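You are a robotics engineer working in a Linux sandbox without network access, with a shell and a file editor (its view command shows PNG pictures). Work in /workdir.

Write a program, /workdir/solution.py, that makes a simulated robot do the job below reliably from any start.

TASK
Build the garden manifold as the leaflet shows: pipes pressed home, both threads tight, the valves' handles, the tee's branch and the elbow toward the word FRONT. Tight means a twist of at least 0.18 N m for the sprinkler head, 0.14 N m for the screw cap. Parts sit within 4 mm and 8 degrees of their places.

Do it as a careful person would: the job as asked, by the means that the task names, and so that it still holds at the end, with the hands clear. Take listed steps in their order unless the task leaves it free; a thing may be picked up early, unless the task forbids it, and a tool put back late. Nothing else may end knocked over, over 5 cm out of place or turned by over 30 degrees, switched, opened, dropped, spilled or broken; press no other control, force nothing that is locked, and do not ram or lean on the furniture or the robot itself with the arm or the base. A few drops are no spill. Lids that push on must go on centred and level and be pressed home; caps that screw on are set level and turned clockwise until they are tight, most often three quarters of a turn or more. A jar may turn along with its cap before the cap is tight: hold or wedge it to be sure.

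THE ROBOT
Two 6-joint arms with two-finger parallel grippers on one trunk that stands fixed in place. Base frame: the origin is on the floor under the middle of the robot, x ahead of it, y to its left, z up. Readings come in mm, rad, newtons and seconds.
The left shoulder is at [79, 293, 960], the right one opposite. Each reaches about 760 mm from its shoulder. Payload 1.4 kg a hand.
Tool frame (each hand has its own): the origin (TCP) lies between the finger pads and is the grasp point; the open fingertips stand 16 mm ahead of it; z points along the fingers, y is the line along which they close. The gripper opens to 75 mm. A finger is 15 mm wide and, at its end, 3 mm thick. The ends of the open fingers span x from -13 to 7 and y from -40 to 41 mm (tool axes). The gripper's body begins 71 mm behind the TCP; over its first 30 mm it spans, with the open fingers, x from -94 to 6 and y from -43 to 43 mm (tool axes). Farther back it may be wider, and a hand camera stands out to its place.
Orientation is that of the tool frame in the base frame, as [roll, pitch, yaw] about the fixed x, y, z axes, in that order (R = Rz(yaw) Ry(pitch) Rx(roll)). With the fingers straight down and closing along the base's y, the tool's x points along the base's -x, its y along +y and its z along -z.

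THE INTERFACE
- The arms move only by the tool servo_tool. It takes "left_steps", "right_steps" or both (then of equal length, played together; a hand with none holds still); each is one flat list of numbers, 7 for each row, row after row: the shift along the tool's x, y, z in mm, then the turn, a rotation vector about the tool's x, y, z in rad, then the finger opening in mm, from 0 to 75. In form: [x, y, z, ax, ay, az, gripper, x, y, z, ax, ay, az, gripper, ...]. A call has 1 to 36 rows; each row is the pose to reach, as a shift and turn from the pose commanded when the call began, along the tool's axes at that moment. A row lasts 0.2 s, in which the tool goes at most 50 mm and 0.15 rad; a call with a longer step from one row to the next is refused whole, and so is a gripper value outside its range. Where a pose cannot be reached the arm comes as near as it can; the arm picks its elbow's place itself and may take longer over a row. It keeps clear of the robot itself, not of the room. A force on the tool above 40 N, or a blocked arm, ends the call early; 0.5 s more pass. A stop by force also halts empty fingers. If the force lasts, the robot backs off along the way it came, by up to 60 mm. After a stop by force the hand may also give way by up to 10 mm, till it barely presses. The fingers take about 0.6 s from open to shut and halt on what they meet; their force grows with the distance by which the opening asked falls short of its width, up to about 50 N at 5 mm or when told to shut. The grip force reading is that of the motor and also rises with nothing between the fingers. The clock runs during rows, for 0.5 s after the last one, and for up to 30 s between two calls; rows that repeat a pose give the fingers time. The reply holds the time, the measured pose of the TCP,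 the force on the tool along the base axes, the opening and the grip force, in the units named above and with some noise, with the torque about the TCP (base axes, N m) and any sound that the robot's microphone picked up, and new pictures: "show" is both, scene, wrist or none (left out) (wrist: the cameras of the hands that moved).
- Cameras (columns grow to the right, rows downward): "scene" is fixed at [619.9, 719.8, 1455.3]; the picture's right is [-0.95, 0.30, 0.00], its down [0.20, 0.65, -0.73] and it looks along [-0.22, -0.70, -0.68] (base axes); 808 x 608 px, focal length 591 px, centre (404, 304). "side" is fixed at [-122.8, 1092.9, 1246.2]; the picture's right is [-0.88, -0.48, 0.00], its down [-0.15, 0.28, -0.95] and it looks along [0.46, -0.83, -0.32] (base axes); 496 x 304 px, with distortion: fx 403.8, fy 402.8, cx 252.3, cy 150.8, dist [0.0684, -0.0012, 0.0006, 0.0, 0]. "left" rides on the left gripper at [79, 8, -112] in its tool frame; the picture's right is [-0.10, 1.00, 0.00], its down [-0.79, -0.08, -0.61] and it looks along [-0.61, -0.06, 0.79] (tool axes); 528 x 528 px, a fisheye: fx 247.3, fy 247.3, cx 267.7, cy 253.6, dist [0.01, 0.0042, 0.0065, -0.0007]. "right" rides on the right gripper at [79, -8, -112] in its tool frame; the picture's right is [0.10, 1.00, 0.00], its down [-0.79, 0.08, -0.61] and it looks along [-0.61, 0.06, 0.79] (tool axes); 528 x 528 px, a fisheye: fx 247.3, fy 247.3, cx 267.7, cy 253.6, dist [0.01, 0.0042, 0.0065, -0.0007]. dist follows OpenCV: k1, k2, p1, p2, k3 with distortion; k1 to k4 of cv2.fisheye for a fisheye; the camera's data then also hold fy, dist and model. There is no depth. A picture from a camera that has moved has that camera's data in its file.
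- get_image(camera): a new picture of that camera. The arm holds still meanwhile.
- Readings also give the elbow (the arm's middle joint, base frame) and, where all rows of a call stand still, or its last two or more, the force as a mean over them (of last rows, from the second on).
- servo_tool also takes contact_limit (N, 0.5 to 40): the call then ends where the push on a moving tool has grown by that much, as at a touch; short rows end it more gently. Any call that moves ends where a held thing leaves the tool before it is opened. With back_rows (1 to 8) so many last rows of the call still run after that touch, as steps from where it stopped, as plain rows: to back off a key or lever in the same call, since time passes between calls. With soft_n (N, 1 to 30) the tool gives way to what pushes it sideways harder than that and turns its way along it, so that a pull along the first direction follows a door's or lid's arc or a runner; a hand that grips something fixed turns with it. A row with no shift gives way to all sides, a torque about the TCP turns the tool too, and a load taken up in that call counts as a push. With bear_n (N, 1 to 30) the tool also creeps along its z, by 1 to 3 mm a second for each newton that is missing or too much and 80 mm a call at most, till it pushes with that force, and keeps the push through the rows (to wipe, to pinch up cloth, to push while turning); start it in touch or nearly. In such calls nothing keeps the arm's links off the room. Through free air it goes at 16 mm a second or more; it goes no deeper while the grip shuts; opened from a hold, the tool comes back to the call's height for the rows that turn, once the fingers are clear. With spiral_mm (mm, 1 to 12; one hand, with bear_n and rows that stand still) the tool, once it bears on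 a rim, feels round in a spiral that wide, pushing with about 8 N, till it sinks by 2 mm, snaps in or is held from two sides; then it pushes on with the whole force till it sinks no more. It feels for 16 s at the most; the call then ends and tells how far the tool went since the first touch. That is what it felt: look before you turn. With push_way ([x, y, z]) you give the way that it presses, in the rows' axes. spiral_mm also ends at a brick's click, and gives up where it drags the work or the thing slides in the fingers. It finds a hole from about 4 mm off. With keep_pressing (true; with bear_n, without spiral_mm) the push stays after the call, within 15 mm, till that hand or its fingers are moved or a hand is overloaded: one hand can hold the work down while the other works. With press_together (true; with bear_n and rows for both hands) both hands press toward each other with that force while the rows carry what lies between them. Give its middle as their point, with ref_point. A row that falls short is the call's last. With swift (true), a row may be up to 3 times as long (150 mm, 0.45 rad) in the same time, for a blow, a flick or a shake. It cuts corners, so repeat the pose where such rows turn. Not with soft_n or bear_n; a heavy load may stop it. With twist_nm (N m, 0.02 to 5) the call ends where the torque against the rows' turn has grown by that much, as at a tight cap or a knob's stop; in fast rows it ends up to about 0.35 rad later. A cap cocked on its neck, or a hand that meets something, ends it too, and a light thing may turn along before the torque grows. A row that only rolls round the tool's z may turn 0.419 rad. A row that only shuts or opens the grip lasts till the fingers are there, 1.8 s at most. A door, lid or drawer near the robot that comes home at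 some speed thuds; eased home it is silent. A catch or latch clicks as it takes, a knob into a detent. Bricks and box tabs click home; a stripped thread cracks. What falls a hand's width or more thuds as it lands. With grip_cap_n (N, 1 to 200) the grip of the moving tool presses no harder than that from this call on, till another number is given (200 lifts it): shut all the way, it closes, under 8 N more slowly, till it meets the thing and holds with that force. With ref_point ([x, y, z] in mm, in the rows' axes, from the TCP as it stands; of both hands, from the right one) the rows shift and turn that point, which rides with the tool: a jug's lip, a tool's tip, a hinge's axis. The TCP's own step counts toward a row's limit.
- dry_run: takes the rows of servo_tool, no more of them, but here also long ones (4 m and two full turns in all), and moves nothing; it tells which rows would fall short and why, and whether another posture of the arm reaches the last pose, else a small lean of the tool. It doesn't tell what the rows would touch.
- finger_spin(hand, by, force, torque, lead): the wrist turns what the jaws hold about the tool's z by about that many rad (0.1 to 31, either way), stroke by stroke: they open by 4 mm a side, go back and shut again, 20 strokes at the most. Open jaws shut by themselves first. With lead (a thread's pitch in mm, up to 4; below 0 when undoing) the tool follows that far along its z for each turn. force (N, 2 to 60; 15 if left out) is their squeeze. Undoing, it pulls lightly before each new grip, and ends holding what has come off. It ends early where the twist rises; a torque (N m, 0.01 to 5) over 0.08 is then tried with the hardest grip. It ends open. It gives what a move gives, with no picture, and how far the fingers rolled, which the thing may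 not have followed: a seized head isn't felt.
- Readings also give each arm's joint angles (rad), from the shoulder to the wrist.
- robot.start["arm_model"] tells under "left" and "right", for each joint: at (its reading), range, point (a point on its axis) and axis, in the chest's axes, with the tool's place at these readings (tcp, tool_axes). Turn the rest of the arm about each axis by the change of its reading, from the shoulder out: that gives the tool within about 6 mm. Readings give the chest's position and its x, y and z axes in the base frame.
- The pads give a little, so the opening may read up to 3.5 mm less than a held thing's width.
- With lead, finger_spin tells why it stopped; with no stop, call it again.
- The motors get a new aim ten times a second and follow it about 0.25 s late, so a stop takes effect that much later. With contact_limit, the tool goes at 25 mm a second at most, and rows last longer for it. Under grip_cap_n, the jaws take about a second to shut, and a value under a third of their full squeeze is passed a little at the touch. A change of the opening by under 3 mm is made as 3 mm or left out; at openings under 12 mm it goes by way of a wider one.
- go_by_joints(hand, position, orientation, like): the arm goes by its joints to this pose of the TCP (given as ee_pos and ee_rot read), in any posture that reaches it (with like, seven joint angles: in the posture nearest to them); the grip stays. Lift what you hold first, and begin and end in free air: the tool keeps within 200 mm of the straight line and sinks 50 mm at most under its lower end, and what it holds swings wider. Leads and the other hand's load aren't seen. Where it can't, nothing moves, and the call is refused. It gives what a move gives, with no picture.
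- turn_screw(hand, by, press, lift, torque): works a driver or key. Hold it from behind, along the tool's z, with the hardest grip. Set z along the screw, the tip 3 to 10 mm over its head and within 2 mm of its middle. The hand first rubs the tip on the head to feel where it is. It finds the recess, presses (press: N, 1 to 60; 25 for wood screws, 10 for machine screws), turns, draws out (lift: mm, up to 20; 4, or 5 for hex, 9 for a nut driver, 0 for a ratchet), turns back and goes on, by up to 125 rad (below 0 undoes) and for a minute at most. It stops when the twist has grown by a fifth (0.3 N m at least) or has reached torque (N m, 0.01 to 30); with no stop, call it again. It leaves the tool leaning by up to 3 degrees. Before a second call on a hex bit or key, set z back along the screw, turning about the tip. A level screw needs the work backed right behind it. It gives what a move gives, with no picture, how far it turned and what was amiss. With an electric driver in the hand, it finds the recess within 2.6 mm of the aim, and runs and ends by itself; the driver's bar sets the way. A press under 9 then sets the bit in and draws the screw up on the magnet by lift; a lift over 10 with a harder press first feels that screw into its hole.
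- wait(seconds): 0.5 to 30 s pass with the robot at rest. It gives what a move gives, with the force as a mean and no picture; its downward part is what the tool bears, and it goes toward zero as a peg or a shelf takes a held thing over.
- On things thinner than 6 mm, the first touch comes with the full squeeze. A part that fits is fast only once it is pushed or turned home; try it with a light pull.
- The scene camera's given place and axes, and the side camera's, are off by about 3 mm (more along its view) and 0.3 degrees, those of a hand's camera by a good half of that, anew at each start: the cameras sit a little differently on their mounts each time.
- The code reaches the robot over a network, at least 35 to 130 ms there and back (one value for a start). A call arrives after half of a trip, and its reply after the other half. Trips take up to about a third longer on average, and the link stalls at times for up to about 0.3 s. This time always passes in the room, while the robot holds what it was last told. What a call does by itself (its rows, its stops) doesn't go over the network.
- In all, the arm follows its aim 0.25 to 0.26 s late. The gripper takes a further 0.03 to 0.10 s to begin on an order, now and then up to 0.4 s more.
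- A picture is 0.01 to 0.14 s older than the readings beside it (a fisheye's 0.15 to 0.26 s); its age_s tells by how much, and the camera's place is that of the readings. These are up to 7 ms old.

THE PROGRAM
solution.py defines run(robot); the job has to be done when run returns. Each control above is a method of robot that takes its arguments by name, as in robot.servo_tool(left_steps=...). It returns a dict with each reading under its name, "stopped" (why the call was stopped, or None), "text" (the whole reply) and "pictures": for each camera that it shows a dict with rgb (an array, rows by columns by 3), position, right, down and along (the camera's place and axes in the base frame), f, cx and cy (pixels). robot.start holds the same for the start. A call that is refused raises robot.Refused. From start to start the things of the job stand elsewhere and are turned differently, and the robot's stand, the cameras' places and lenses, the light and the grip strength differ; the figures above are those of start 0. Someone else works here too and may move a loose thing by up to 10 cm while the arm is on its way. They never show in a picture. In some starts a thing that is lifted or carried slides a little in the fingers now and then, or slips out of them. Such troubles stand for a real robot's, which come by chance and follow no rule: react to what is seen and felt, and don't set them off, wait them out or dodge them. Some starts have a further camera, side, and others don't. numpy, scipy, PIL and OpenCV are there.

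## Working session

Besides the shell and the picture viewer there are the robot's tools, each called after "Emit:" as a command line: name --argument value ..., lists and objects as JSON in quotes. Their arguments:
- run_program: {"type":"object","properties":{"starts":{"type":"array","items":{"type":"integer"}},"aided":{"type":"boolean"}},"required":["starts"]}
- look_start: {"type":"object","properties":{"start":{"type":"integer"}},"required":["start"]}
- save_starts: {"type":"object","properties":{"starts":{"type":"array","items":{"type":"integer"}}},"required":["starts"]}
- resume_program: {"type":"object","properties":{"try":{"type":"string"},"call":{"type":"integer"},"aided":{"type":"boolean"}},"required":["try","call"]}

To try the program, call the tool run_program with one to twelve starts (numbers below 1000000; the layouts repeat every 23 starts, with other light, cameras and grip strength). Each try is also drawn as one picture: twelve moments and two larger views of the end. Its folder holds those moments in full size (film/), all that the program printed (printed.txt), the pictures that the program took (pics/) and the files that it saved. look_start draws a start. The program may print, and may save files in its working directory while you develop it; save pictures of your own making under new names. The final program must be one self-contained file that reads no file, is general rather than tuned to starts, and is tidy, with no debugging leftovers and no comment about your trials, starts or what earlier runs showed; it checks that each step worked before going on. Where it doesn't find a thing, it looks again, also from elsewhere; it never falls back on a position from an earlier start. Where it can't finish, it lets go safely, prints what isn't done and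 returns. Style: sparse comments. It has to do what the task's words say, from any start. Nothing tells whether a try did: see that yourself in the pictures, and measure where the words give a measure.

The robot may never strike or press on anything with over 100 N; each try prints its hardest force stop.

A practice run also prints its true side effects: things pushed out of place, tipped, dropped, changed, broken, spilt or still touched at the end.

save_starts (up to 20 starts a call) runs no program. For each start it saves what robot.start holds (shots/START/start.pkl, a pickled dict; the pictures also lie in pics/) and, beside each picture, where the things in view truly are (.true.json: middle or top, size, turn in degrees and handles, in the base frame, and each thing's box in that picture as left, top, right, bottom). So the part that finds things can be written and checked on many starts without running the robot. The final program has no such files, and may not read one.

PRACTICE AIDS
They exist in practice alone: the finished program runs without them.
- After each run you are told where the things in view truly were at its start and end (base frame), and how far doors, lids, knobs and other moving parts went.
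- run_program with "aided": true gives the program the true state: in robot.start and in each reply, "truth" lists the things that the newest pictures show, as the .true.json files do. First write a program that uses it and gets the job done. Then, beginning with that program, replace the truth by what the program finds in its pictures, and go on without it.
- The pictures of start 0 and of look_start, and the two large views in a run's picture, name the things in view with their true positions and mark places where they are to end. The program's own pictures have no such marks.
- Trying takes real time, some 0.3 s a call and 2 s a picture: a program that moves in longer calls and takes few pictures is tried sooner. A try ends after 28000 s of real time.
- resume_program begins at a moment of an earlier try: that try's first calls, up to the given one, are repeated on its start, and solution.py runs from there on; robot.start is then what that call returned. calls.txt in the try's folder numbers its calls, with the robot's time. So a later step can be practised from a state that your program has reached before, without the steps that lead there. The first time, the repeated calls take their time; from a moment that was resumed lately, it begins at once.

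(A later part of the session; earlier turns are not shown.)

View /workdir/v/a.png

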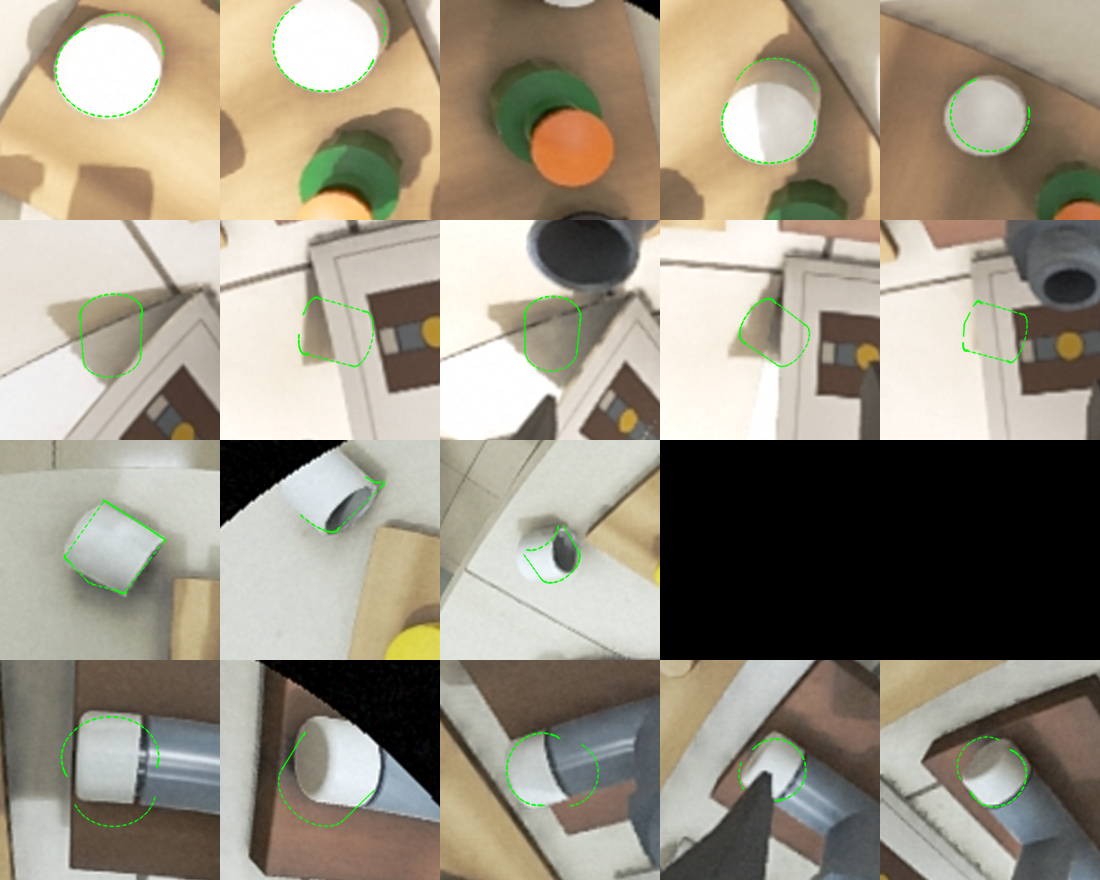

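```bash
cd /workdir; wc -l src/*; cat src/q_fit.py
```

```text
    91 src/a_geometry.py
   147 src/b_shapes.py
    90 src/bb_parts.py
    65 src/c_camera.py
    86 src/cc_colour.py
    76 src/d_outline.py
    54 src/e_kinematics.py
    72 src/f_match.py
   133 src/g_world.py
   243 src/h_arm.py
    64 src/i_clear.py
   112 src/j_grips.py
   352 src/k_find.py
    66 src/l_paths.py
   252 src/m_cell.py
   175 src/n_routes.py
    54 src/o_joints.py
   193 src/p_hands.py
   326 src/q_fit.py
   184 src/r_job.py
  2835 total


# ---------------------------------------------------------------- putting a part in its place and making it fast

NUDGE = spread((1.2, 1.2, 0.05), (0.15, 0.15, 0.3))
ASIDE = np.stack(np.meshgrid(*[np.arange(-4, 4.1, 0.25)] * 2), -1)
GUIDED = spread((0.6, 0.6, 99), (1, 1, 999))
TIGHT, ASKEW = 0.3, 3.5 * DEG


class Fitter(Hands):

    def review(self, arm, goal):
        """Looks at the part and at the header, both of which a touch may have shifted."""
        self.world.doubt(self.header, NUDGE)
        seen = self.watch(arm)
        views = [arm.view] + [eye.view for eye in self.arms if eye is self.watcher]
        if self.sureness(self.header, *views) < SURE / 2 > self.sureness(goal.parent, *views):
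            self.mislay(self.header)
            raise Trouble('the header is not where it was')
        if goal.below and missing(goal.parent, views, self.world.bodies):
            raise Trouble('the %s is not seen in its place' % goal.parent.name)
        if not seen:
            raise Trouble('the %s is not seen between the fingers' % self.held(arm).name)

    def review_guided(self, goal):
        """The same where the part is on its way down its place."""
        part = goal.part
        self.world.doubt(self.header, NUDGE)
        self.world.doubt(part, self.in_hand(part.holder, part, SLIDE))
        self.world.measure(part, goal.on_axis(part), self.world.sensitivity(goal.parent), GUIDED)
        part.holder.look()
        self.second_look(part.holder)

    def enter(self, goal, part, side, k):
        """Taps the part onto its mouth, each time where the mouth is then likeliest to be, till it goes in."""
        arm = self.arms[side]

        def aim(height, aside=(0, 0)):
            return shifted(goal.seat() @ SPINS[k], [*aside, goal.depth + height]) @ inverse(part.T) @ arm.T

        self.trying = [(arm, aim(-goal.depth))]
        self.travel(arm, aim(HOVER), look=True)
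        self.stand_by(arm, part, goal.parent)
        creep, belief = np.zeros(2), (1 + dot(ASIDE, ASIDE) / 1.5) ** -2
        for _ in range(8):
            self.review(arm, goal)
            self.move(arm, aim(8), pace=6, look=True)
            self.second_look(arm)
            for _ in range(3):
                aside = ASIDE.reshape(-1, 2)[cv2.GaussianBlur(belief, (0, 0), 2.5).argmax()]
                for _ in range(3):
                    arm.go(shifted(arm.T, 4 * UP), aim(12, aside - creep), aim(3.5, aside - creep), pace=4)
                    over = goal.miss(part)[:2]
                    creep += 0.6 * np.clip(over - aside, -2, 2)
                    if norm(over - aside) < 0.7:
                        break
                arm.touch(shifted(arm.T, -(goal.miss(part)[2] + 4.5) * UP))
                *landed, height = goal.miss(part)
                if height > 4 and arm.strained():
                    raise Trouble('the %s hand has met something' % arm.hand)
                if height > 4:
                    # it has met the mouth early, so it has slid down in the fingers
                    self.world.put(part, shifted(part.T, -height * UP), self.in_hand(arm, part, 4 * SLIDE), arm)
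                    break
                if height > -3:
                    arm.touch(shifted(arm.T, -UP), force=4)
                    height = goal.miss(part)[2] + arm.flex(4)
                if height < -3 and norm(goal.miss(part)[:2]) < 4.5:
                    goal.part, goal.snapped, arm.sounds = part, False, ''
                    return
                off = ASIDE - (2 * over + landed) / 3
                belief *= 1 - 0.75 * np.exp(-dot(off, off) / 0.8)
            self.move(arm, shifted(arm.T, 6 * UP), aim(18), pace=6)
        if part.name == 'elbow':
            self.swap_ends(part)
        raise Trouble('the %s does not go into its place' % part.name)

    def find_fitted(self, goal, views):
        """Finds how a fitted part is turned, or the washer caught; returns whether the part may be there."""
        part, riders = goal.part, [(body, body.T) for body in self.parts if body.holder is goal.part]
        others = [body for body in self.world.bodies if body is not part]
        poses = [part.T] + [goal.on_axis(part, -goal.depth)] * int(goal.miss(part)[2] > 2.5 - goal.depth)
        if HOLDS[part.name][0] == 1:
            poses = [T @ spin for T in poses for spin in turn(2, np.radians(np.arange(0, 360, 8)))]
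        if part.name == 'washer':
            leans = turn(2, np.arange(8) * np.pi / 4) @ turn(1, 18 * DEG)
            poses = [goal.seat(), goal.on_axis(part, 0), *goal.on_axis(part, -4) @ leans]
        # where the front is hidden all turns look alike, so the present one counts for more
        body = max((Body(part.name, part.shape, T) for T in poses), key=lambda body: evidence(body, views, others)[0]
                   - 8 * (abs(wrap(goal.askew(body) - goal.askew(part))) > DEG))
        refine(body, views, others, spread((0.7, 0.7, 1.5), (0.7, 0.7, 6)))
        part.sureness = sureness(body, views, others)
        if part.sureness > SURE / 2:
            self.world.put(part, goal.on_axis(body), spread(0.4, (0.5, 0.5, 2)), goal.parent)
            for rider, T in riders:
                self.world.put(rider, T, spread(0.4, (0.5, 0.5, 2)), part)
        return part.sureness > PLAIN if part.name == 'washer' else not missing(body, views, others)

    def leave(self, goal, height=None, back=BACK):
        """Lets go of the part, which stays on the manifold with its foot at this height."""
        part = goal.part
        arm = part.holder
        arm.relax()
        self.world.put(part, goal.on_axis(part, height), spread((0.3, 0.3, 0.7), (0.5, 0.5, 5)), goal.parent)
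        self.world.doubt(self.header, NUDGE)
        self.let_go(arm, arm.gap + PLAY, back)
        if back and not self.find_fitted(goal, self.second_look(arm)):
            raise Trouble('the %s is not seen in its place' % part.name)

    def back_out(self, goal, reason):
        part, goal.part = goal.part, None
        part.holder.go(shifted(part.holder.T, (25 - min(goal.miss(part)[2], 0)) * UP), pace=6)
        raise Trouble('the %s %s' % (part.name, reason))

    def sink(self, goal):
        """Lets the part slide down as far as it goes with little force."""
        part, arm = goal.part, goal.part.holder
        for force in (0, 4, 8):
            arm.touch(goal.on_axis(part, -goal.depth) @ inverse(part.T) @ arm.T, force=force)
            if goal.miss(part)[2] < 3 - goal.depth or norm(goal.miss(part)[:2]) > 6:
                break
        self.review_guided(goal)
        if goal.miss(part)[2] > -8:
            self.back_out(goal, 'sticks on its way in')

    def turn_part(self, goal, angle, force=0.0):
        part, arm = goal.part, goal.part.holder
        angles = np.linspace(0, angle, int(abs(angle) / 0.08) + 2)[1:]
        return arm.touch(*goal.on_axis(part) @ turn(2, angles) @ inverse(part.T) @ arm.T, force=force, pace=20)

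    def regrip(self, goal, angle):
        """Takes the part anew, in the best way to turn it by the angle and then press it."""
        part = goal.part
        if isinstance(part.holder, Arm):
            self.leave(goal, -goal.depth)
            angle = -goal.askew(part)
        grips, poses = Grips(part), part.T @ kind_of(part.name).alike[:HOLDS[part.name][0]]
        for share in (1, 0.5, 0.2):
            stations = [Station(self, grips, poses @ turn(2, turned), 0, work, tilts=(0, 100))
                        for turned, work in ((0, 0), (share * angle, 2))]
            cost, choice = cheapest(stations)
            if np.isfinite(cost):
                self.grab(part, stations[0], *choice)
                part.holder.sounds = ''
                return
        raise Trouble('no way to take hold of the ' + part.name)

    def face_front(self, goal):
        for _ in range(10):
            angle = -goal.askew(goal.part)
            if abs(angle) < 2 * DEG:
                return
            if abs(angle) > 8 * DEG:
                if abs(self.free_turn(goal)) < 7 * DEG:
                    self.regrip(goal, angle)
                angle = self.free_turn(goal) or np.clip(angle, -7 * DEG, 7 * DEG)
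            self.turn_part(goal, angle)
            self.review_guided(goal)
        if abs(goal.askew(goal.part)) > 5 * DEG:
            raise Trouble('the %s does not turn to the front' % goal.name)

    def free_turn(self, goal):
        """How far the hand can turn the part toward the front as it holds it."""
        part, arm, angles = goal.part, goal.part.holder, np.linspace(0, -goal.askew(goal.part), 13)
        q, margin = arm.joints(goal.on_axis(part) @ turn(2, angles) @ inverse(part.T) @ arm.T)
        obstacles = [body for body in self.in_way_of(arm) if body is not part]
        gaps = room(arm, q, np.vstack([finger_balls(arm.gap)[ROOTS], PALM, WRIST, CAMERA]), obstacles)
        free = (margin > min(margin[0] - 0.01, 0.05)) & (gaps > min(gaps[0] - 1, 4))
        return angles[np.cumprod(free).sum() - 1]

    def press(self, goal):
        """Presses harder and harder till the part is home; only a pipe that is nearly down gets the full force."""
        arm = goal.part.holder
        q, forces = arm.q, list(range(12, 41, 4))
        while True:
            goal.snapped |= 'snap' in arm.sounds
            left = goal.miss(goal.part)[2] + goal.depth
            if goal.home() or not forces or arm.stopped or (forces[0] > 16 and (left > 6 or goal.name not in PIPES)):
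                return
            if left < -12:
                self.back_out(goal, 'has missed its place')
            arm.pulse(q, forces.pop(0))

    def press_home(self, goal):
        part = goal.part
        for _ in range(4):
            if not isinstance(part.holder, Arm):
                if goal.home() and abs(goal.askew(part)) < ASKEW:
                    return
                self.regrip(goal, -goal.askew(part))
            self.sink(goal)
            self.face_front(goal)
            self.press(goal)
            self.leave(goal, -goal.depth if goal.home() else None)
        raise Trouble('the %s does not stay in its place' % goal.name)

    def hook_on(self, goal, part, side, k):
        """Lowers the washer, leaning, so that its free side goes over the thread."""
        arm = self.arms[side]

        def aim(height):
            return goal.over_mouth(height, 3, HOOK)[k] @ inverse(part.T) @ arm.T

        self.trying = [(arm, aim(0))]
        self.travel(arm, aim(HOVER + 5), look=True)
        self.stand_by(arm, part, goal.parent)
        self.review(arm, goal)
        self.move(arm, aim(14), pace=6, look=True)
        self.second_look(arm)
        self.close_in(arm, lambda: aim(11), 1.5)
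        arm.touch(aim(2))
        goal.part = part

    def seat_washer(self, goal):
        """Draws the hooked washer against the thread, which centres it, and lets it drop."""
        part, arm = goal.part, goal.part.holder
        if not isinstance(arm, Arm):
            return
        k = round(goal.spin(part) / (2 * np.pi) * len(SPINS)) % len(SPINS)
        back = (goal.seat() @ SPINS[k])[:3, 1]

        def aim(height, lean):
            return goal.over_mouth(height, -2, lean)[k] @ inverse(part.T) @ arm.T

        for strokes in [[(0, HOOK, 0), (-1, HOOK, 1.5), (-1, RELEASE, 1.5)]] + [[(-1, HOOK, 1.5), (-1, RELEASE, 1.5)]] * 2:
            for height, lean, force in strokes:
                if not arm.slipped():
                    arm.touch(aim(height, lean), force=force, pull=2 * back)
            if arm.slipped():
                # the thread has drawn it out of the fingers
                arm.go(shifted(arm.T, 10 * UP), aim(9, RELEASE), aim(1, RELEASE), pace=6)
                break
            arm.relax()
            if norm(goal.miss(part)[:2]) > 6 or not -8 < goal.miss(part)[2] < 1:
                self.back_out(goal, 'has not caught on the thread')
            arm.hold(arm.gap + 8, rows=1)
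            arm.hold(0, rows=1)
            arm.hold()
            if arm.slipped():
                break
        else:
            self.back_out(goal, 'does not drop')
        # it may hang askew on the thread, so the shut fingers pat it down
        arm.touch(shifted(arm.T, 1.5 * back), shifted(arm.T, 1.5 * back - 7 * UP))
        arm.go(shifted(arm.T, 17 * UP), pace=6)
        self.leave(goal, -goal.depth)

    def screw_tight(self, goal):
        part, below = goal.part, goal.parent
        if isinstance(part.holder, Arm):
            part.holder.touch(shifted(part.holder.T, -2 * UP), force=3)
            self.turn_part(goal, -0.2, 3)
            self.leave(goal)
        turns = Station(self, Grips(part), goal.seat() @ NOTCHES, 0, 0.3, tilts=(0, 100))
        if below is self.header:
            return self.tighten(goal, turns, *widest_sweep(turns.checked()))
        # the adaptor would turn along on its pipe, so the other hand holds it
        holds = Station(self, Grips(below), below.T @ kind_of(below.name).alike, 0, tilts=(90, 115))
        worth, sweep, hold = steadied_sweep(turns, holds)
        if np.isinf(worth):
            raise Trouble('no way to hold the %s and turn the %s' % (below.name, part.name))
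        arm, width = self.arms[hold[0]], holds.grips.widths[hold[2]]
        self.reach_for(arm, below, inverse(below.T) @ holds.tool(*hold[1:]), width + holds.play[hold])
        self.pinch(arm, below, width)
        self.parked.add(arm)
        self.watcher = arm
        try:
            self.tighten(goal, turns, worth, sweep)
        finally:
            self.parked.discard(arm)
            self.watcher = None
            self.let_go(arm, width + holds.play[hold])

    def tighten(self, goal, station, worth, sweep):
        """Turns the part clockwise, stroke by stroke, till two strokes in a row have ended on a high twist."""
        if np.isinf(worth):
            raise Trouble('no way to turn the ' + goal.name)
        part, (side, k, g, steps) = goal.part, sweep
        arm, grip, width = self.arms[side], station.grips.tools[g], station.grips.widths[g]
        free, tight = [0.06] * 3, 0

        def turned():
            return (k * NOTCH - goal.spin(part) + 1) % (2 * np.pi) - 1

        def rewind():
            self.world.put(part, goal.on_axis(part) @ turn(2, turned()), spread(0.5, (1, 1, 0.1)), goal.parent)

        def stroke(rise):
            rises = [rise]
            while turned() < steps * NOTCH - 0.05 and len(rises) < 30:
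                if not self.turn_part(goal, -min(0.1 if rises[-1] > 0.12 else 0.35, steps * NOTCH - turned()), 3):
                    break
                rises.append(arm.torque[2] - np.median(free))
                # a weak grip slips before the full twist is reached
                if rises[-1] > TIGHT or (len(rises) > 4 and min(rises[-4:]) > 0.7 * TIGHT):
                    return True, rises[-1]
                free.extend([arm.torque[2]] * int(rises[-1] < 0.12))
            return False, rises[-1]

        def leeway(count, way):
            return min(count, arm.within_reach(arm.joints(part.T @ NOTCHES[way * np.arange(1, count + 2)] @ grip)[0]) - 1)

        # the hand sets to in the middle of its sweep, from where the robot can tell how far it gets either way
        k -= steps // 2
        rewind()
        self.reach_for(arm, part, grip, width + PLAY)
        back, ahead = leeway(steps // 2, 1), leeway(steps - steps // 2, -1)
        k, steps, rise = k + back, back + ahead, 0.0
        if steps < 2:
            raise Trouble('no room to turn the ' + part.name)
        for _ in range(int(10 * np.pi / (steps * NOTCH)) + 2):
            self.grasp(arm, part, grip, width)
            firm, rise = stroke(rise)
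            tight = (tight + 1) * firm
            self.leave(goal, back=BACK * (tight > 1))
            if tight > 1:
                if goal.miss(part)[2] > 3 - goal.depth:
                    raise Trouble('the %s jams before it is down' % part.name)
                return
            self.move(arm, shifted(arm.T, 4 * UP))
            way = shifted(part.T, 4 * UP) @ turn(2, np.linspace(0, turned(), steps + 1)) @ grip
            rewind()
            self.move(arm, *way[1:], look=True)
            self.close_in(arm, lambda: part.T @ grip, 1.8)
        raise Trouble('the %s does not get tight' % part.name)
```

```bash
cd /workdir; cat src/r_job.py src/m_cell.py
```

```text
# ---------------------------------------------------------------- the job

class Job(Fitter):

    def __init__(self, robot):
        super().__init__(robot)
        self.goals, tops = [], {}
        for name, outlet in LEAFLET:
            self.goals.append(Goal(self.header, name, outlet, tops.get(outlet)))
            if name != 'washer':
                tops[outlet] = self.goals[-1]

    def advance(self, goal):
        """Takes a part that suits the goal one step nearer to it."""
        for arm in self.arms:
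            if self.held(arm) and self.held(arm).name != goal.name:
                self.put_away(arm)
        parts = [part for part in self.parts if isinstance(part.holder, Arm)]
        parts = parts or [part for part in self.loose() if part.name == goal.name]
        if not parts:
            return self.fell_in(goal) or self.seek(goal.name)
        (_, route), part = min(((plan(self, part, goal), part) for part in parts), key=lambda option: option[0][0])
        if not route:
            if part in self.just_found:
                self.disown(part)
            elif not part.holder:
                if goal.troubles % 2 and self.make_room(part):
                    return
                self.mislay(part)
            raise Trouble('no way to bring the %s to its place' % goal.name)
        station, (side, k, grip) = route[0]
        if not part.holder:
            self.take(part, station, side, k, grip)
        elif station.work:
            (self.hook_on if goal.name == 'washer' else self.enter)(goal, part, side, k)
        else:
            self.set_down(part, station, side, k, grip)

    def make_room(self, part):
        """Takes away a neighbour that may be in the way of taking this part."""
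        for other in sorted(self.loose(), key=lambda other: norm(other.centre - part.centre))[1:]:
            if norm(other.centre - part.centre) < 130:
                start = start_station(self, Grips(other))
                cost, choice = cheapest([start])
                if np.isfinite(cost):
                    self.take(other, start, *choice)
                    return True

    def fell_in(self, goal):
        """Whether a part that got lost over its place has dropped into it."""
        for part, point in list(self.last_seen.items()):
            if part.name == goal.name and part not in self.world.bodies and norm(point - goal.seat()[:3, 3]) < 100:
                goal.part, goal.snapped = part, False
                self.world.put(part, goal.seat(), spread(0.5, (0.5, 0.5, 5)), goal.parent)
                self.inspect(goal.outlet)
                if part in self.world.bodies and part.sureness > PLAIN:
                    return True
                self.mislay(part)
                goal.part, self.last_seen[part] = None, point

    def seek(self, name):
        """Looks for a missing part where it was last seen, and then all over the table."""
        parts = [part for part in self.parts if part.name == name and part not in self.world.bodies]
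        areas = [around(self.last_seen[part], 135) for part in parts if part in self.last_seen]
        (x0, y0), (x1, y1) = self.table
        areas += [np.array([[x0, y], [x1, y + (y1 - y0) / 3]]) for y in np.linspace(y0, y1, 4)[:3]]
        for area in areas:
            lost = self.search(parts, area)
            self.just_found = [part for part in parts if part not in lost]
            if self.just_found:
                return
        self.decoys, self.slant = [], 0.2 - 1.5 * np.clip(self.slant, -0.4, 0.4)
        raise Lost('the %s was not found' % name)

    def recover(self, goal):
        """After a mishap, frees the hands from the manifold and makes sure where things are."""
        touched = goal.part is not None
        for arm in self.arms:
            part = self.held(arm)
            touched |= norm(apply(inverse(self.header.T), arm.T[:3, 3]) / (330, 150, 350)) < 1
            if part and arm.slipped():
                self.mislay(part)
            elif part and part is goal.part:
                with suppress(Trouble):
                    self.leave(goal)
            elif arm.strained() or (part and norm(goal.miss(part)) < 20):
                with suppress(NoWay):
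                    arm.go(shifted(arm.T @ pose([0, 0, 0 if part else -BACK]), 20 * UP), pace=6)
            if not self.held(arm) and arm.opening < 35:
                arm.hold(45, rows=1)
        self.park_both()
        if touched or self.header not in self.world.bodies:
            self.find_header()
            self.inspect(goal.outlet)
        for arm in self.arms:
            if self.held(arm) and goal.troubles % 2 == 0:
                self.put_away(arm)

    def inspect(self, outlet):
        """Looks from two sides at what stands on an outlet; the goals that are not met are open again."""
        goals = [goal for goal in self.goals if goal.outlet == outlet and goal.part in self.world.bodies
                 and isinstance(goal.part.holder, Body)]
        if not goals:
            return
        self.world.doubt(self.header, NUDGE)
        views = self.look_at([(goals[-1].part.T[:3, 3] - 15 * UP, swing, 0.6, 170) for swing in (-0.5, 0.5)])
        seen = False
        for goal in goals[::-1]:
            seen |= goal.snapped
            if not seen or HOLDS[goal.name][0] == 1:
                seen = self.find_fitted(goal, views) or seen
            if not seen:
                self.mislay(goal.part)
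            goal.done = goal.done and seen and abs(goal.askew(goal.part)) < ASKEW + 2 * DEG

    def install(self, goal):
        mishap, self.failed = False, []
        for _ in range(60):
            try:
                if mishap:
                    mishap = False
                    self.recover(goal)
                if goal.parent not in self.world.bodies:
                    return
                if goal.part not in self.world.bodies:
                    goal.part = None
                    self.advance(goal)
                    continue
                {'screw cap': self.screw_tight, 'sprinkler head': self.screw_tight,
                 'washer': self.seat_washer}.get(goal.name, self.press_home)(goal)
                goal.done = True
                return
            except Trouble as trouble:
                mishap, goal.troubles = True, goal.troubles + (3 if isinstance(trouble, Lost) else 1)
                self.failed, self.trying = self.failed + self.trying, []
                if goal.troubles > 11:
                    raise
        raise Trouble('the %s does not get to its place' % goal.name)

    def survey(self):
        self.find_boards()
        self.search_boards()
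        self.find_header()
        for part in self.loose():
            if overlap(part, self.header) > 0.1:
                self.mislay(part)
        for name in sorted({part.name for part in self.parts if part not in self.world.bodies}):
            with suppress(Trouble):
                self.seek(name)

    def open_goals(self):
        return [goal for goal in self.goals if not goal.done]

    def build(self):
        for _ in range(6):
            while self.open_goals():
                self.install(self.open_goals()[0])
            for outlet in range(len(OUTLETS)):
                self.inspect(outlet)
            if not self.open_goals():
                return
        raise Trouble('the parts do not stay in their places')

    def withdraw(self):
        """Sets down what a hand still has, and takes both hands away."""
        for arm in self.arms:
            if self.held(arm):
                with suppress(Trouble):
                    self.put_away(arm)
        self.park_both()


def run(robot):
    job = Job(robot)
    for steps in ((job.survey, job.build), (job.withdraw,)):
        try:
            for step in steps:
                step()
        except (Trouble, robot.Refused) as trouble:
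            print('Stopped: %s.' % trouble)
    if job.open_goals():
        print('Not done: %s.' % ', '.join(goal.name for goal in job.open_goals()))


# ---------------------------------------------------------------- the work place: moving about and looking

FITTINGS = ['screw cap', 'adaptor', 'blue valve', 'red valve', 'tee', 'washer', 'sprinkler head', 'hose tail', 'elbow',
            'stop end']
PIPES = ['long pipe'] * 2 + ['short pipe'] * 2 + ['stub pipe'] * 3
GAZE = np.array([-0.17, 0, 0.985])
AT_REST = spread((2, 2, 0.4), (2, 2, 3))


def around(point, half):
    return np.array([point[:2] - half, point[:2] + half])


def gazing(arm, point, swing, tilt, distance):
    """Tool poses at which the hand's camera sees the point just over the fingertips."""
    T = leaning(bearing(arm, point) + swing, tilt)
    return shifted(T, point - distance[:, None] * (T[:, :3, :3] @ GAZE) - (T @ arm.mount)[:, :3, 3])


class Cell:
    """Both arms and all that is known of the things before them."""

    def __init__(self, robot):
        self.world = World()
        self.arms = [Arm(robot, self.world, hand) for hand in SIDES]
        self.parts = [Body(name, SHAPES[name], np.eye(4)) for name in FITTINGS + PIPES]
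        self.slabs = {name: Body(name, SHAPES[name], np.eye(4)) for name in SLABS}
        self.header, self.zones, self.spots, self.parked = self.slabs['header'], [], [], set()
        self.table, self.last_seen = np.array([[230.0, -650], [680, 650]]), {}
        self.watcher, self.just_found, self.ghosts, self.decoys = None, [], [], []
        self.trying, self.failed, self.slant = [], [], 0.3

    def other(self, arm):
        return self.arms[arm is self.arms[0]]

    def held(self, arm):
        return next((part for part in self.parts if part.holder is arm), None)

    def loose(self):
        return [part for part in self.parts if part in self.world.bodies and not part.holder]

    def obstacles(self, *but):
        """Things at rest, those that have got out of sight on the manifold, and the room kept free."""
        bodies = self.world.bodies + [part for part in self.ghosts if part not in self.world.bodies]
        return [body for body in bodies if body not in but and not isinstance(body.holder, Arm)] + self.zones

    def in_way_of(self, arm):
        other = self.other(arm)
        return self.obstacles() + other.bulk(other.q, other.gap) + [part for part in self.parts if part.holder is other]

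    def load(self, arm, opening=None):
        """Balls that cover the hand and what it holds."""
        part = self.held(arm)
        if part:
            return np.vstack([hand_balls(arm.gap), carried(inverse(arm.T) @ part.T, kind_of(part.name).skin)])
        return np.vstack([hand_balls(arm.gap), hand_balls(opening or arm.gap)])

    def travel(self, arm, T, opening=None, look=False, alone=True):
        """Takes the tool to T by a clear way; the other arm first makes room if this one is to be alone."""
        if alone:
            self.park(self.other(arm))
        goal, margin = arm.joints(T)
        if margin < 0:
            raise NoWay('out of reach of the %s arm' % arm.hand)
        path = path_to(arm, goal, self.load(arm, opening), self.in_way_of(arm), self.held(arm) and self.table[0, 0] + 25)
        self.parked.discard(arm)
        if arm is self.watcher:
            self.watcher = None
        if not arm.follow(path, opening=opening, look=look) or arm.strained():
            raise Trouble('the %s arm was stopped on its way' % arm.hand)

    def park(self, arm):
        if arm not in self.parked:
            self.travel(arm, pose([270, 450 * SIDES[arm.hand], 1030]) @ leaning(0, 10 * DEG), alone=False)
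            self.parked.add(arm)

    def park_both(self):
        with suppress(NoWay):
            self.park(self.arms[0])
        for arm in self.arms[::-1]:
            self.park(arm)

    def lookout(self, arm, point, swing, tilt, distance):
        """A pose from which the hand's camera has the point in plain view, if there is one."""
        far, tilts = (a.ravel() for a in np.meshgrid(distance + np.arange(0, 150, 20), tilt + np.arange(0, 0.8, 0.08),
                                                     indexing='ij'))
        T = gazing(arm, point, swing, tilts, far)
        q, margin = arm.joints(T)
        obstacles = self.in_way_of(arm)
        for k in np.flatnonzero(margin > 0.1):
            if room(arm, q[k:k + 1], self.load(arm, OPEN), obstacles) > 16:
                return T[k]

    def stand_by(self, arm, part, *below):
        """Brings the other hand's camera to see the part, and the things below it, from the side."""
        other, point = self.other(arm), part.centre - 10 * UP
        if other is self.watcher or self.held(other):
            return
        swings, tilts, distances = (a.ravel() for a in np.meshgrid(np.arange(-1, 1.1, 0.2), np.arange(0.3, 1.5, 0.2),
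                                                                   np.arange(170, 400, 35.0)))
        T = gazing(other, point, swings, tilts, distances)
        q, margin = other.joints(T)
        eyes = other.camera(T)[:, :3, 3]
        worth = (margin > 0.1) * norm(np.cross(unit(point - eyes), unit(point - arm.view.eye))) ** 2 / distances
        if part.name == 'washer':
            worth *= 0.1 + np.abs(unit(point - eyes)[:, 2])
        lowered = arm.joints(shifted(arm.T, -45 * UP) @ pose([0, 0, -15]))[0]
        working, load = arm.bulk(arm.q, 50) + arm.bulk(lowered, 50) + [part], self.load(other, OPEN)
        wide = load + [0, 0, 0, 10 + 3 * len(self.failed)]
        screens = self.obstacles(part, *below) + arm.bulk(arm.q, arm.gap)
        skin = apply(part.T, kind_of(part.name).skin[::5, :3])
        targets, best = [skin, skin * [1, 1, 0] + (skin[:, 2].min() - 30) * UP], (0, None)
        for k in np.argsort(-worth):
            if worth[k] <= best[0]:
                break
            if room(other, q[k:k + 1], load, self.obstacles()) > 16 and room(other, q[k:k + 1], wide, working) > 20:
                shown = [np.mean(cast(screens, eyes[k], unit(points - eyes[k]))[0] > norm(points - eyes[k])) for points in targets]
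                best = max(best, (worth[k] * shown[0] * (0.3 + 0.7 * shown[1]), k), key=lambda option: option[0])
        if best[0]:
            with suppress(NoWay):
                self.travel(other, T[best[1]], OPEN, alone=False)
                self.watcher = other

    def second_look(self, arm):
        """Adds the other hand's picture, if it stands by, to the one that this hand has just taken."""
        if self.watcher is not self.other(arm):
            return [arm.view]
        self.watcher.look()
        arm.view.T = arm.camera()
        return [arm.view, self.watcher.view]

    def try_view(self, arm, T, alone=True):
        with suppress(NoWay):
            self.travel(arm, T, None if self.held(arm) else OPEN, look=True, alone=alone)
            return True

    def look_at(self, shots):
        """Pictures of places, each given as point, swing, tilt and distance."""
        taken = []
        for point, *how in shots:
            for arm in sorted(self.arms, key=lambda arm: norm(point - shoulder(arm.hand))):
                T = self.lookout(arm, point, *how)
                if T is not None and self.try_view(arm, T, point[1] * SIDES[arm.hand] < 150):
                    base = min((b for b in self.slabs.values() if b in self.world.bodies), key=lambda b: norm(b.centre - point))
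                    taken.append((arm.view, base, inverse(base.T)))
                    break
        return [view.moved(base.T @ then) for view, base, then in taken]

    def sight(self, arm, body, seen):
        """Takes in a board or the header as found in the arm's last picture."""
        if body not in self.world.bodies:
            flat = pose([*seen.T[:2, 3], TABLE_Z]) @ turn(2, np.arctan2(seen.T[1, 0], seen.T[0, 0]))
            self.world.put(body, flat, spread((60, 60, 0.3), (0.15, 0.15, 20)))
        self.world.measure(body, seen.T, arm.sensitivity(camera=True), spread(3, 0.8))
        self.world.observe(arm, arm.view)

    def find_boards(self):
        names = ['pipe board', 'fittings board']
        for x, y, z, sure in ((370, 330, 1000, 0.5), (350, 400, 1030, 0.45), (400, 280, 1020, 0.35), (320, 350, 980, 0.25)):
            seen = []
            for arm in self.arms:
                side = SIDES[arm.hand]
                self.travel(arm, pose([x, y * side, z]) @ leaning(0, 10 * DEG), OPEN, look=True, alone=False)
                seen.append([find_slab(name, arm.view, around(np.array([470, 370 * side]), 170), 10, 3.5) for name in names])
            pair = max([seen[0][0], seen[1][1]], [seen[0][1], seen[1][0]], key=lambda pair: sum(b.sureness for b in pair))
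            if min(board.sureness for board in pair) > sure:
                break
        else:
            raise Trouble('the two boards were not found')
        for arm, board in zip(self.arms, pair):
            self.sight(arm, self.slabs[board.name], board)
        left, right = (self.slabs[board.name].T[:3, 3] for board in pair)
        self.table = np.array([[(left[0] + right[0]) / 2 - 168, right[1] - 185], [(left[0] + right[0]) / 2 + 160, left[1] + 190]])
        self.zones = surroundings(left, right)

    def find_header(self):
        """Finds the header with each hand in turn, and free spots on the table before it."""
        area = np.array([[self.table[0, 0] + 80, -150], [self.table[1, 0] - 40, 170]])
        if self.header.slots is not None:
            area = around(self.header.T[:3, 3], 110)
        self.park_both()
        manifold = [part for part in self.parts if part.storey()]
        self.zones.append(Body('room', Shape(box(area[:, 0], area[:, 1] + [-170, 170], (TABLE_Z, self.summit()), UNKNOWN)), np.eye(4)))
        self.world.bodies = [body for body in self.world.bodies if body not in manifold + [self.header]]
        try:
            for arm in self.arms:
                any(self.spy_header(arm, area, swing) for swing in (0.5, 0.2, 0.8))
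        finally:
            self.zones.pop()
            self.world.bodies += manifold
            self.world.refresh()
        if self.header not in self.world.bodies:
            raise Trouble('the header was not found')

    def spy_header(self, arm, area, swing):
        T = self.lookout(arm, np.r_[area.mean(0), TABLE_Z], swing * SIDES[arm.hand], 0.3, 340)
        if T is None or not self.try_view(arm, T):
            return False
        seen = find_slab('header', arm.view, area, 5, 1.5)
        if seen.sureness < 0.35 or (self.header in self.world.bodies and seen.T[:3, 0] @ self.header.T[:3, 0] < 0):
            return False
        self.sight(arm, self.header, seen)
        self.spots = self.spots or self.free_spots(arm.view)
        return True

    def summit(self):
        return max([TABLE_Z + 95] + [apply(p.T, p.shape.points)[:, 2].max() for p in self.parts if isinstance(p.holder, Body)])

    def free_spots(self, view):
        ring = np.array([(x, y, 0) for x in range(-30, 31, 10) for y in range(-30, 31, 10)])
        spots = [np.array([x, y, TABLE_Z]) for x in self.table[0, 0] + np.array([45, 85, 130]) for y in range(-140, 211, 70)]
        return [spot for spot in spots if view.inside(view.project(spot + ring)).all()
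                and np.mean(view.palette.suits(sample(view.rgb, view.project(spot + ring)), TABLE) > 0.03) > 0.8]

    def search(self, parts, area):
        """Looks for these parts within the area, and closer at those it is not sure of; returns the ones not found."""
        parts, area, inspected = list(parts), np.clip(area, *self.table), []
        for part in parts:
            self.world.forget(part)
        top = TABLE_Z + BOARD_TOP + 2 * max(part.shape.half.max() for part in parts)
        self.zones.append(Body('room', Shape(box(*area.T, (TABLE_Z, top), UNKNOWN)), np.eye(4)))
        try:
            xs, ys = (np.linspace(low, high, 2 * max(2, round((high - low) / 140)) + 1)[1::2] for low, high in area.T)
            views = self.look_at([(np.array([x, y, TABLE_Z + 20]), self.slant * (-1) ** (i + j), 0.1 + 0.2 * (x > xs[0]), 200)
                                  for j, y in enumerate(ys) for i, x in enumerate(xs[::(-1) ** j])])
            for _ in range(5):
                doubtful = []
                for body in find([part.name for part in parts], views, self.world.bodies + self.decoys, area):
                    plain = body.T[2, 2] > 0.99 and body.T[2, 3] > TABLE_Z + 5 and body.sureness > 0.25
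                    if plain or (body.sureness > 0.1 and any(norm(body.centre - point) < 30 for point in inspected)):
                        part = next(part for part in parts if part.name == body.name)
                        self.world.put(part, settled(body, self.world.bodies), about_middle(body, AT_REST))
                        self.ghosts = [ghost for ghost in self.ghosts if ghost is not part]
                        parts.remove(part)
                    elif all(norm(body.centre - point) >= 30 for point in inspected):
                        doubtful.append(body.centre)
                if not doubtful:
                    break
                inspected += doubtful
                views += self.look_at([(point, swing, 0.45, 160) for point in doubtful for swing in (-0.8, 0.8)])
        finally:
            self.zones.pop()
        return parts

    def search_boards(self):
        for name, names in (('pipe board', PIPES), ('fittings board', FITTINGS)):
            board = self.slabs[name]
            half = np.abs(board.T[:2, :2]) @ board.shape.half[:2] + (45, 85)
            lost = self.search([part for part in self.parts if part.name in names], around(board.T[:3, 3], half))
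            self.last_seen.update(dict.fromkeys(lost, board.centre))
```

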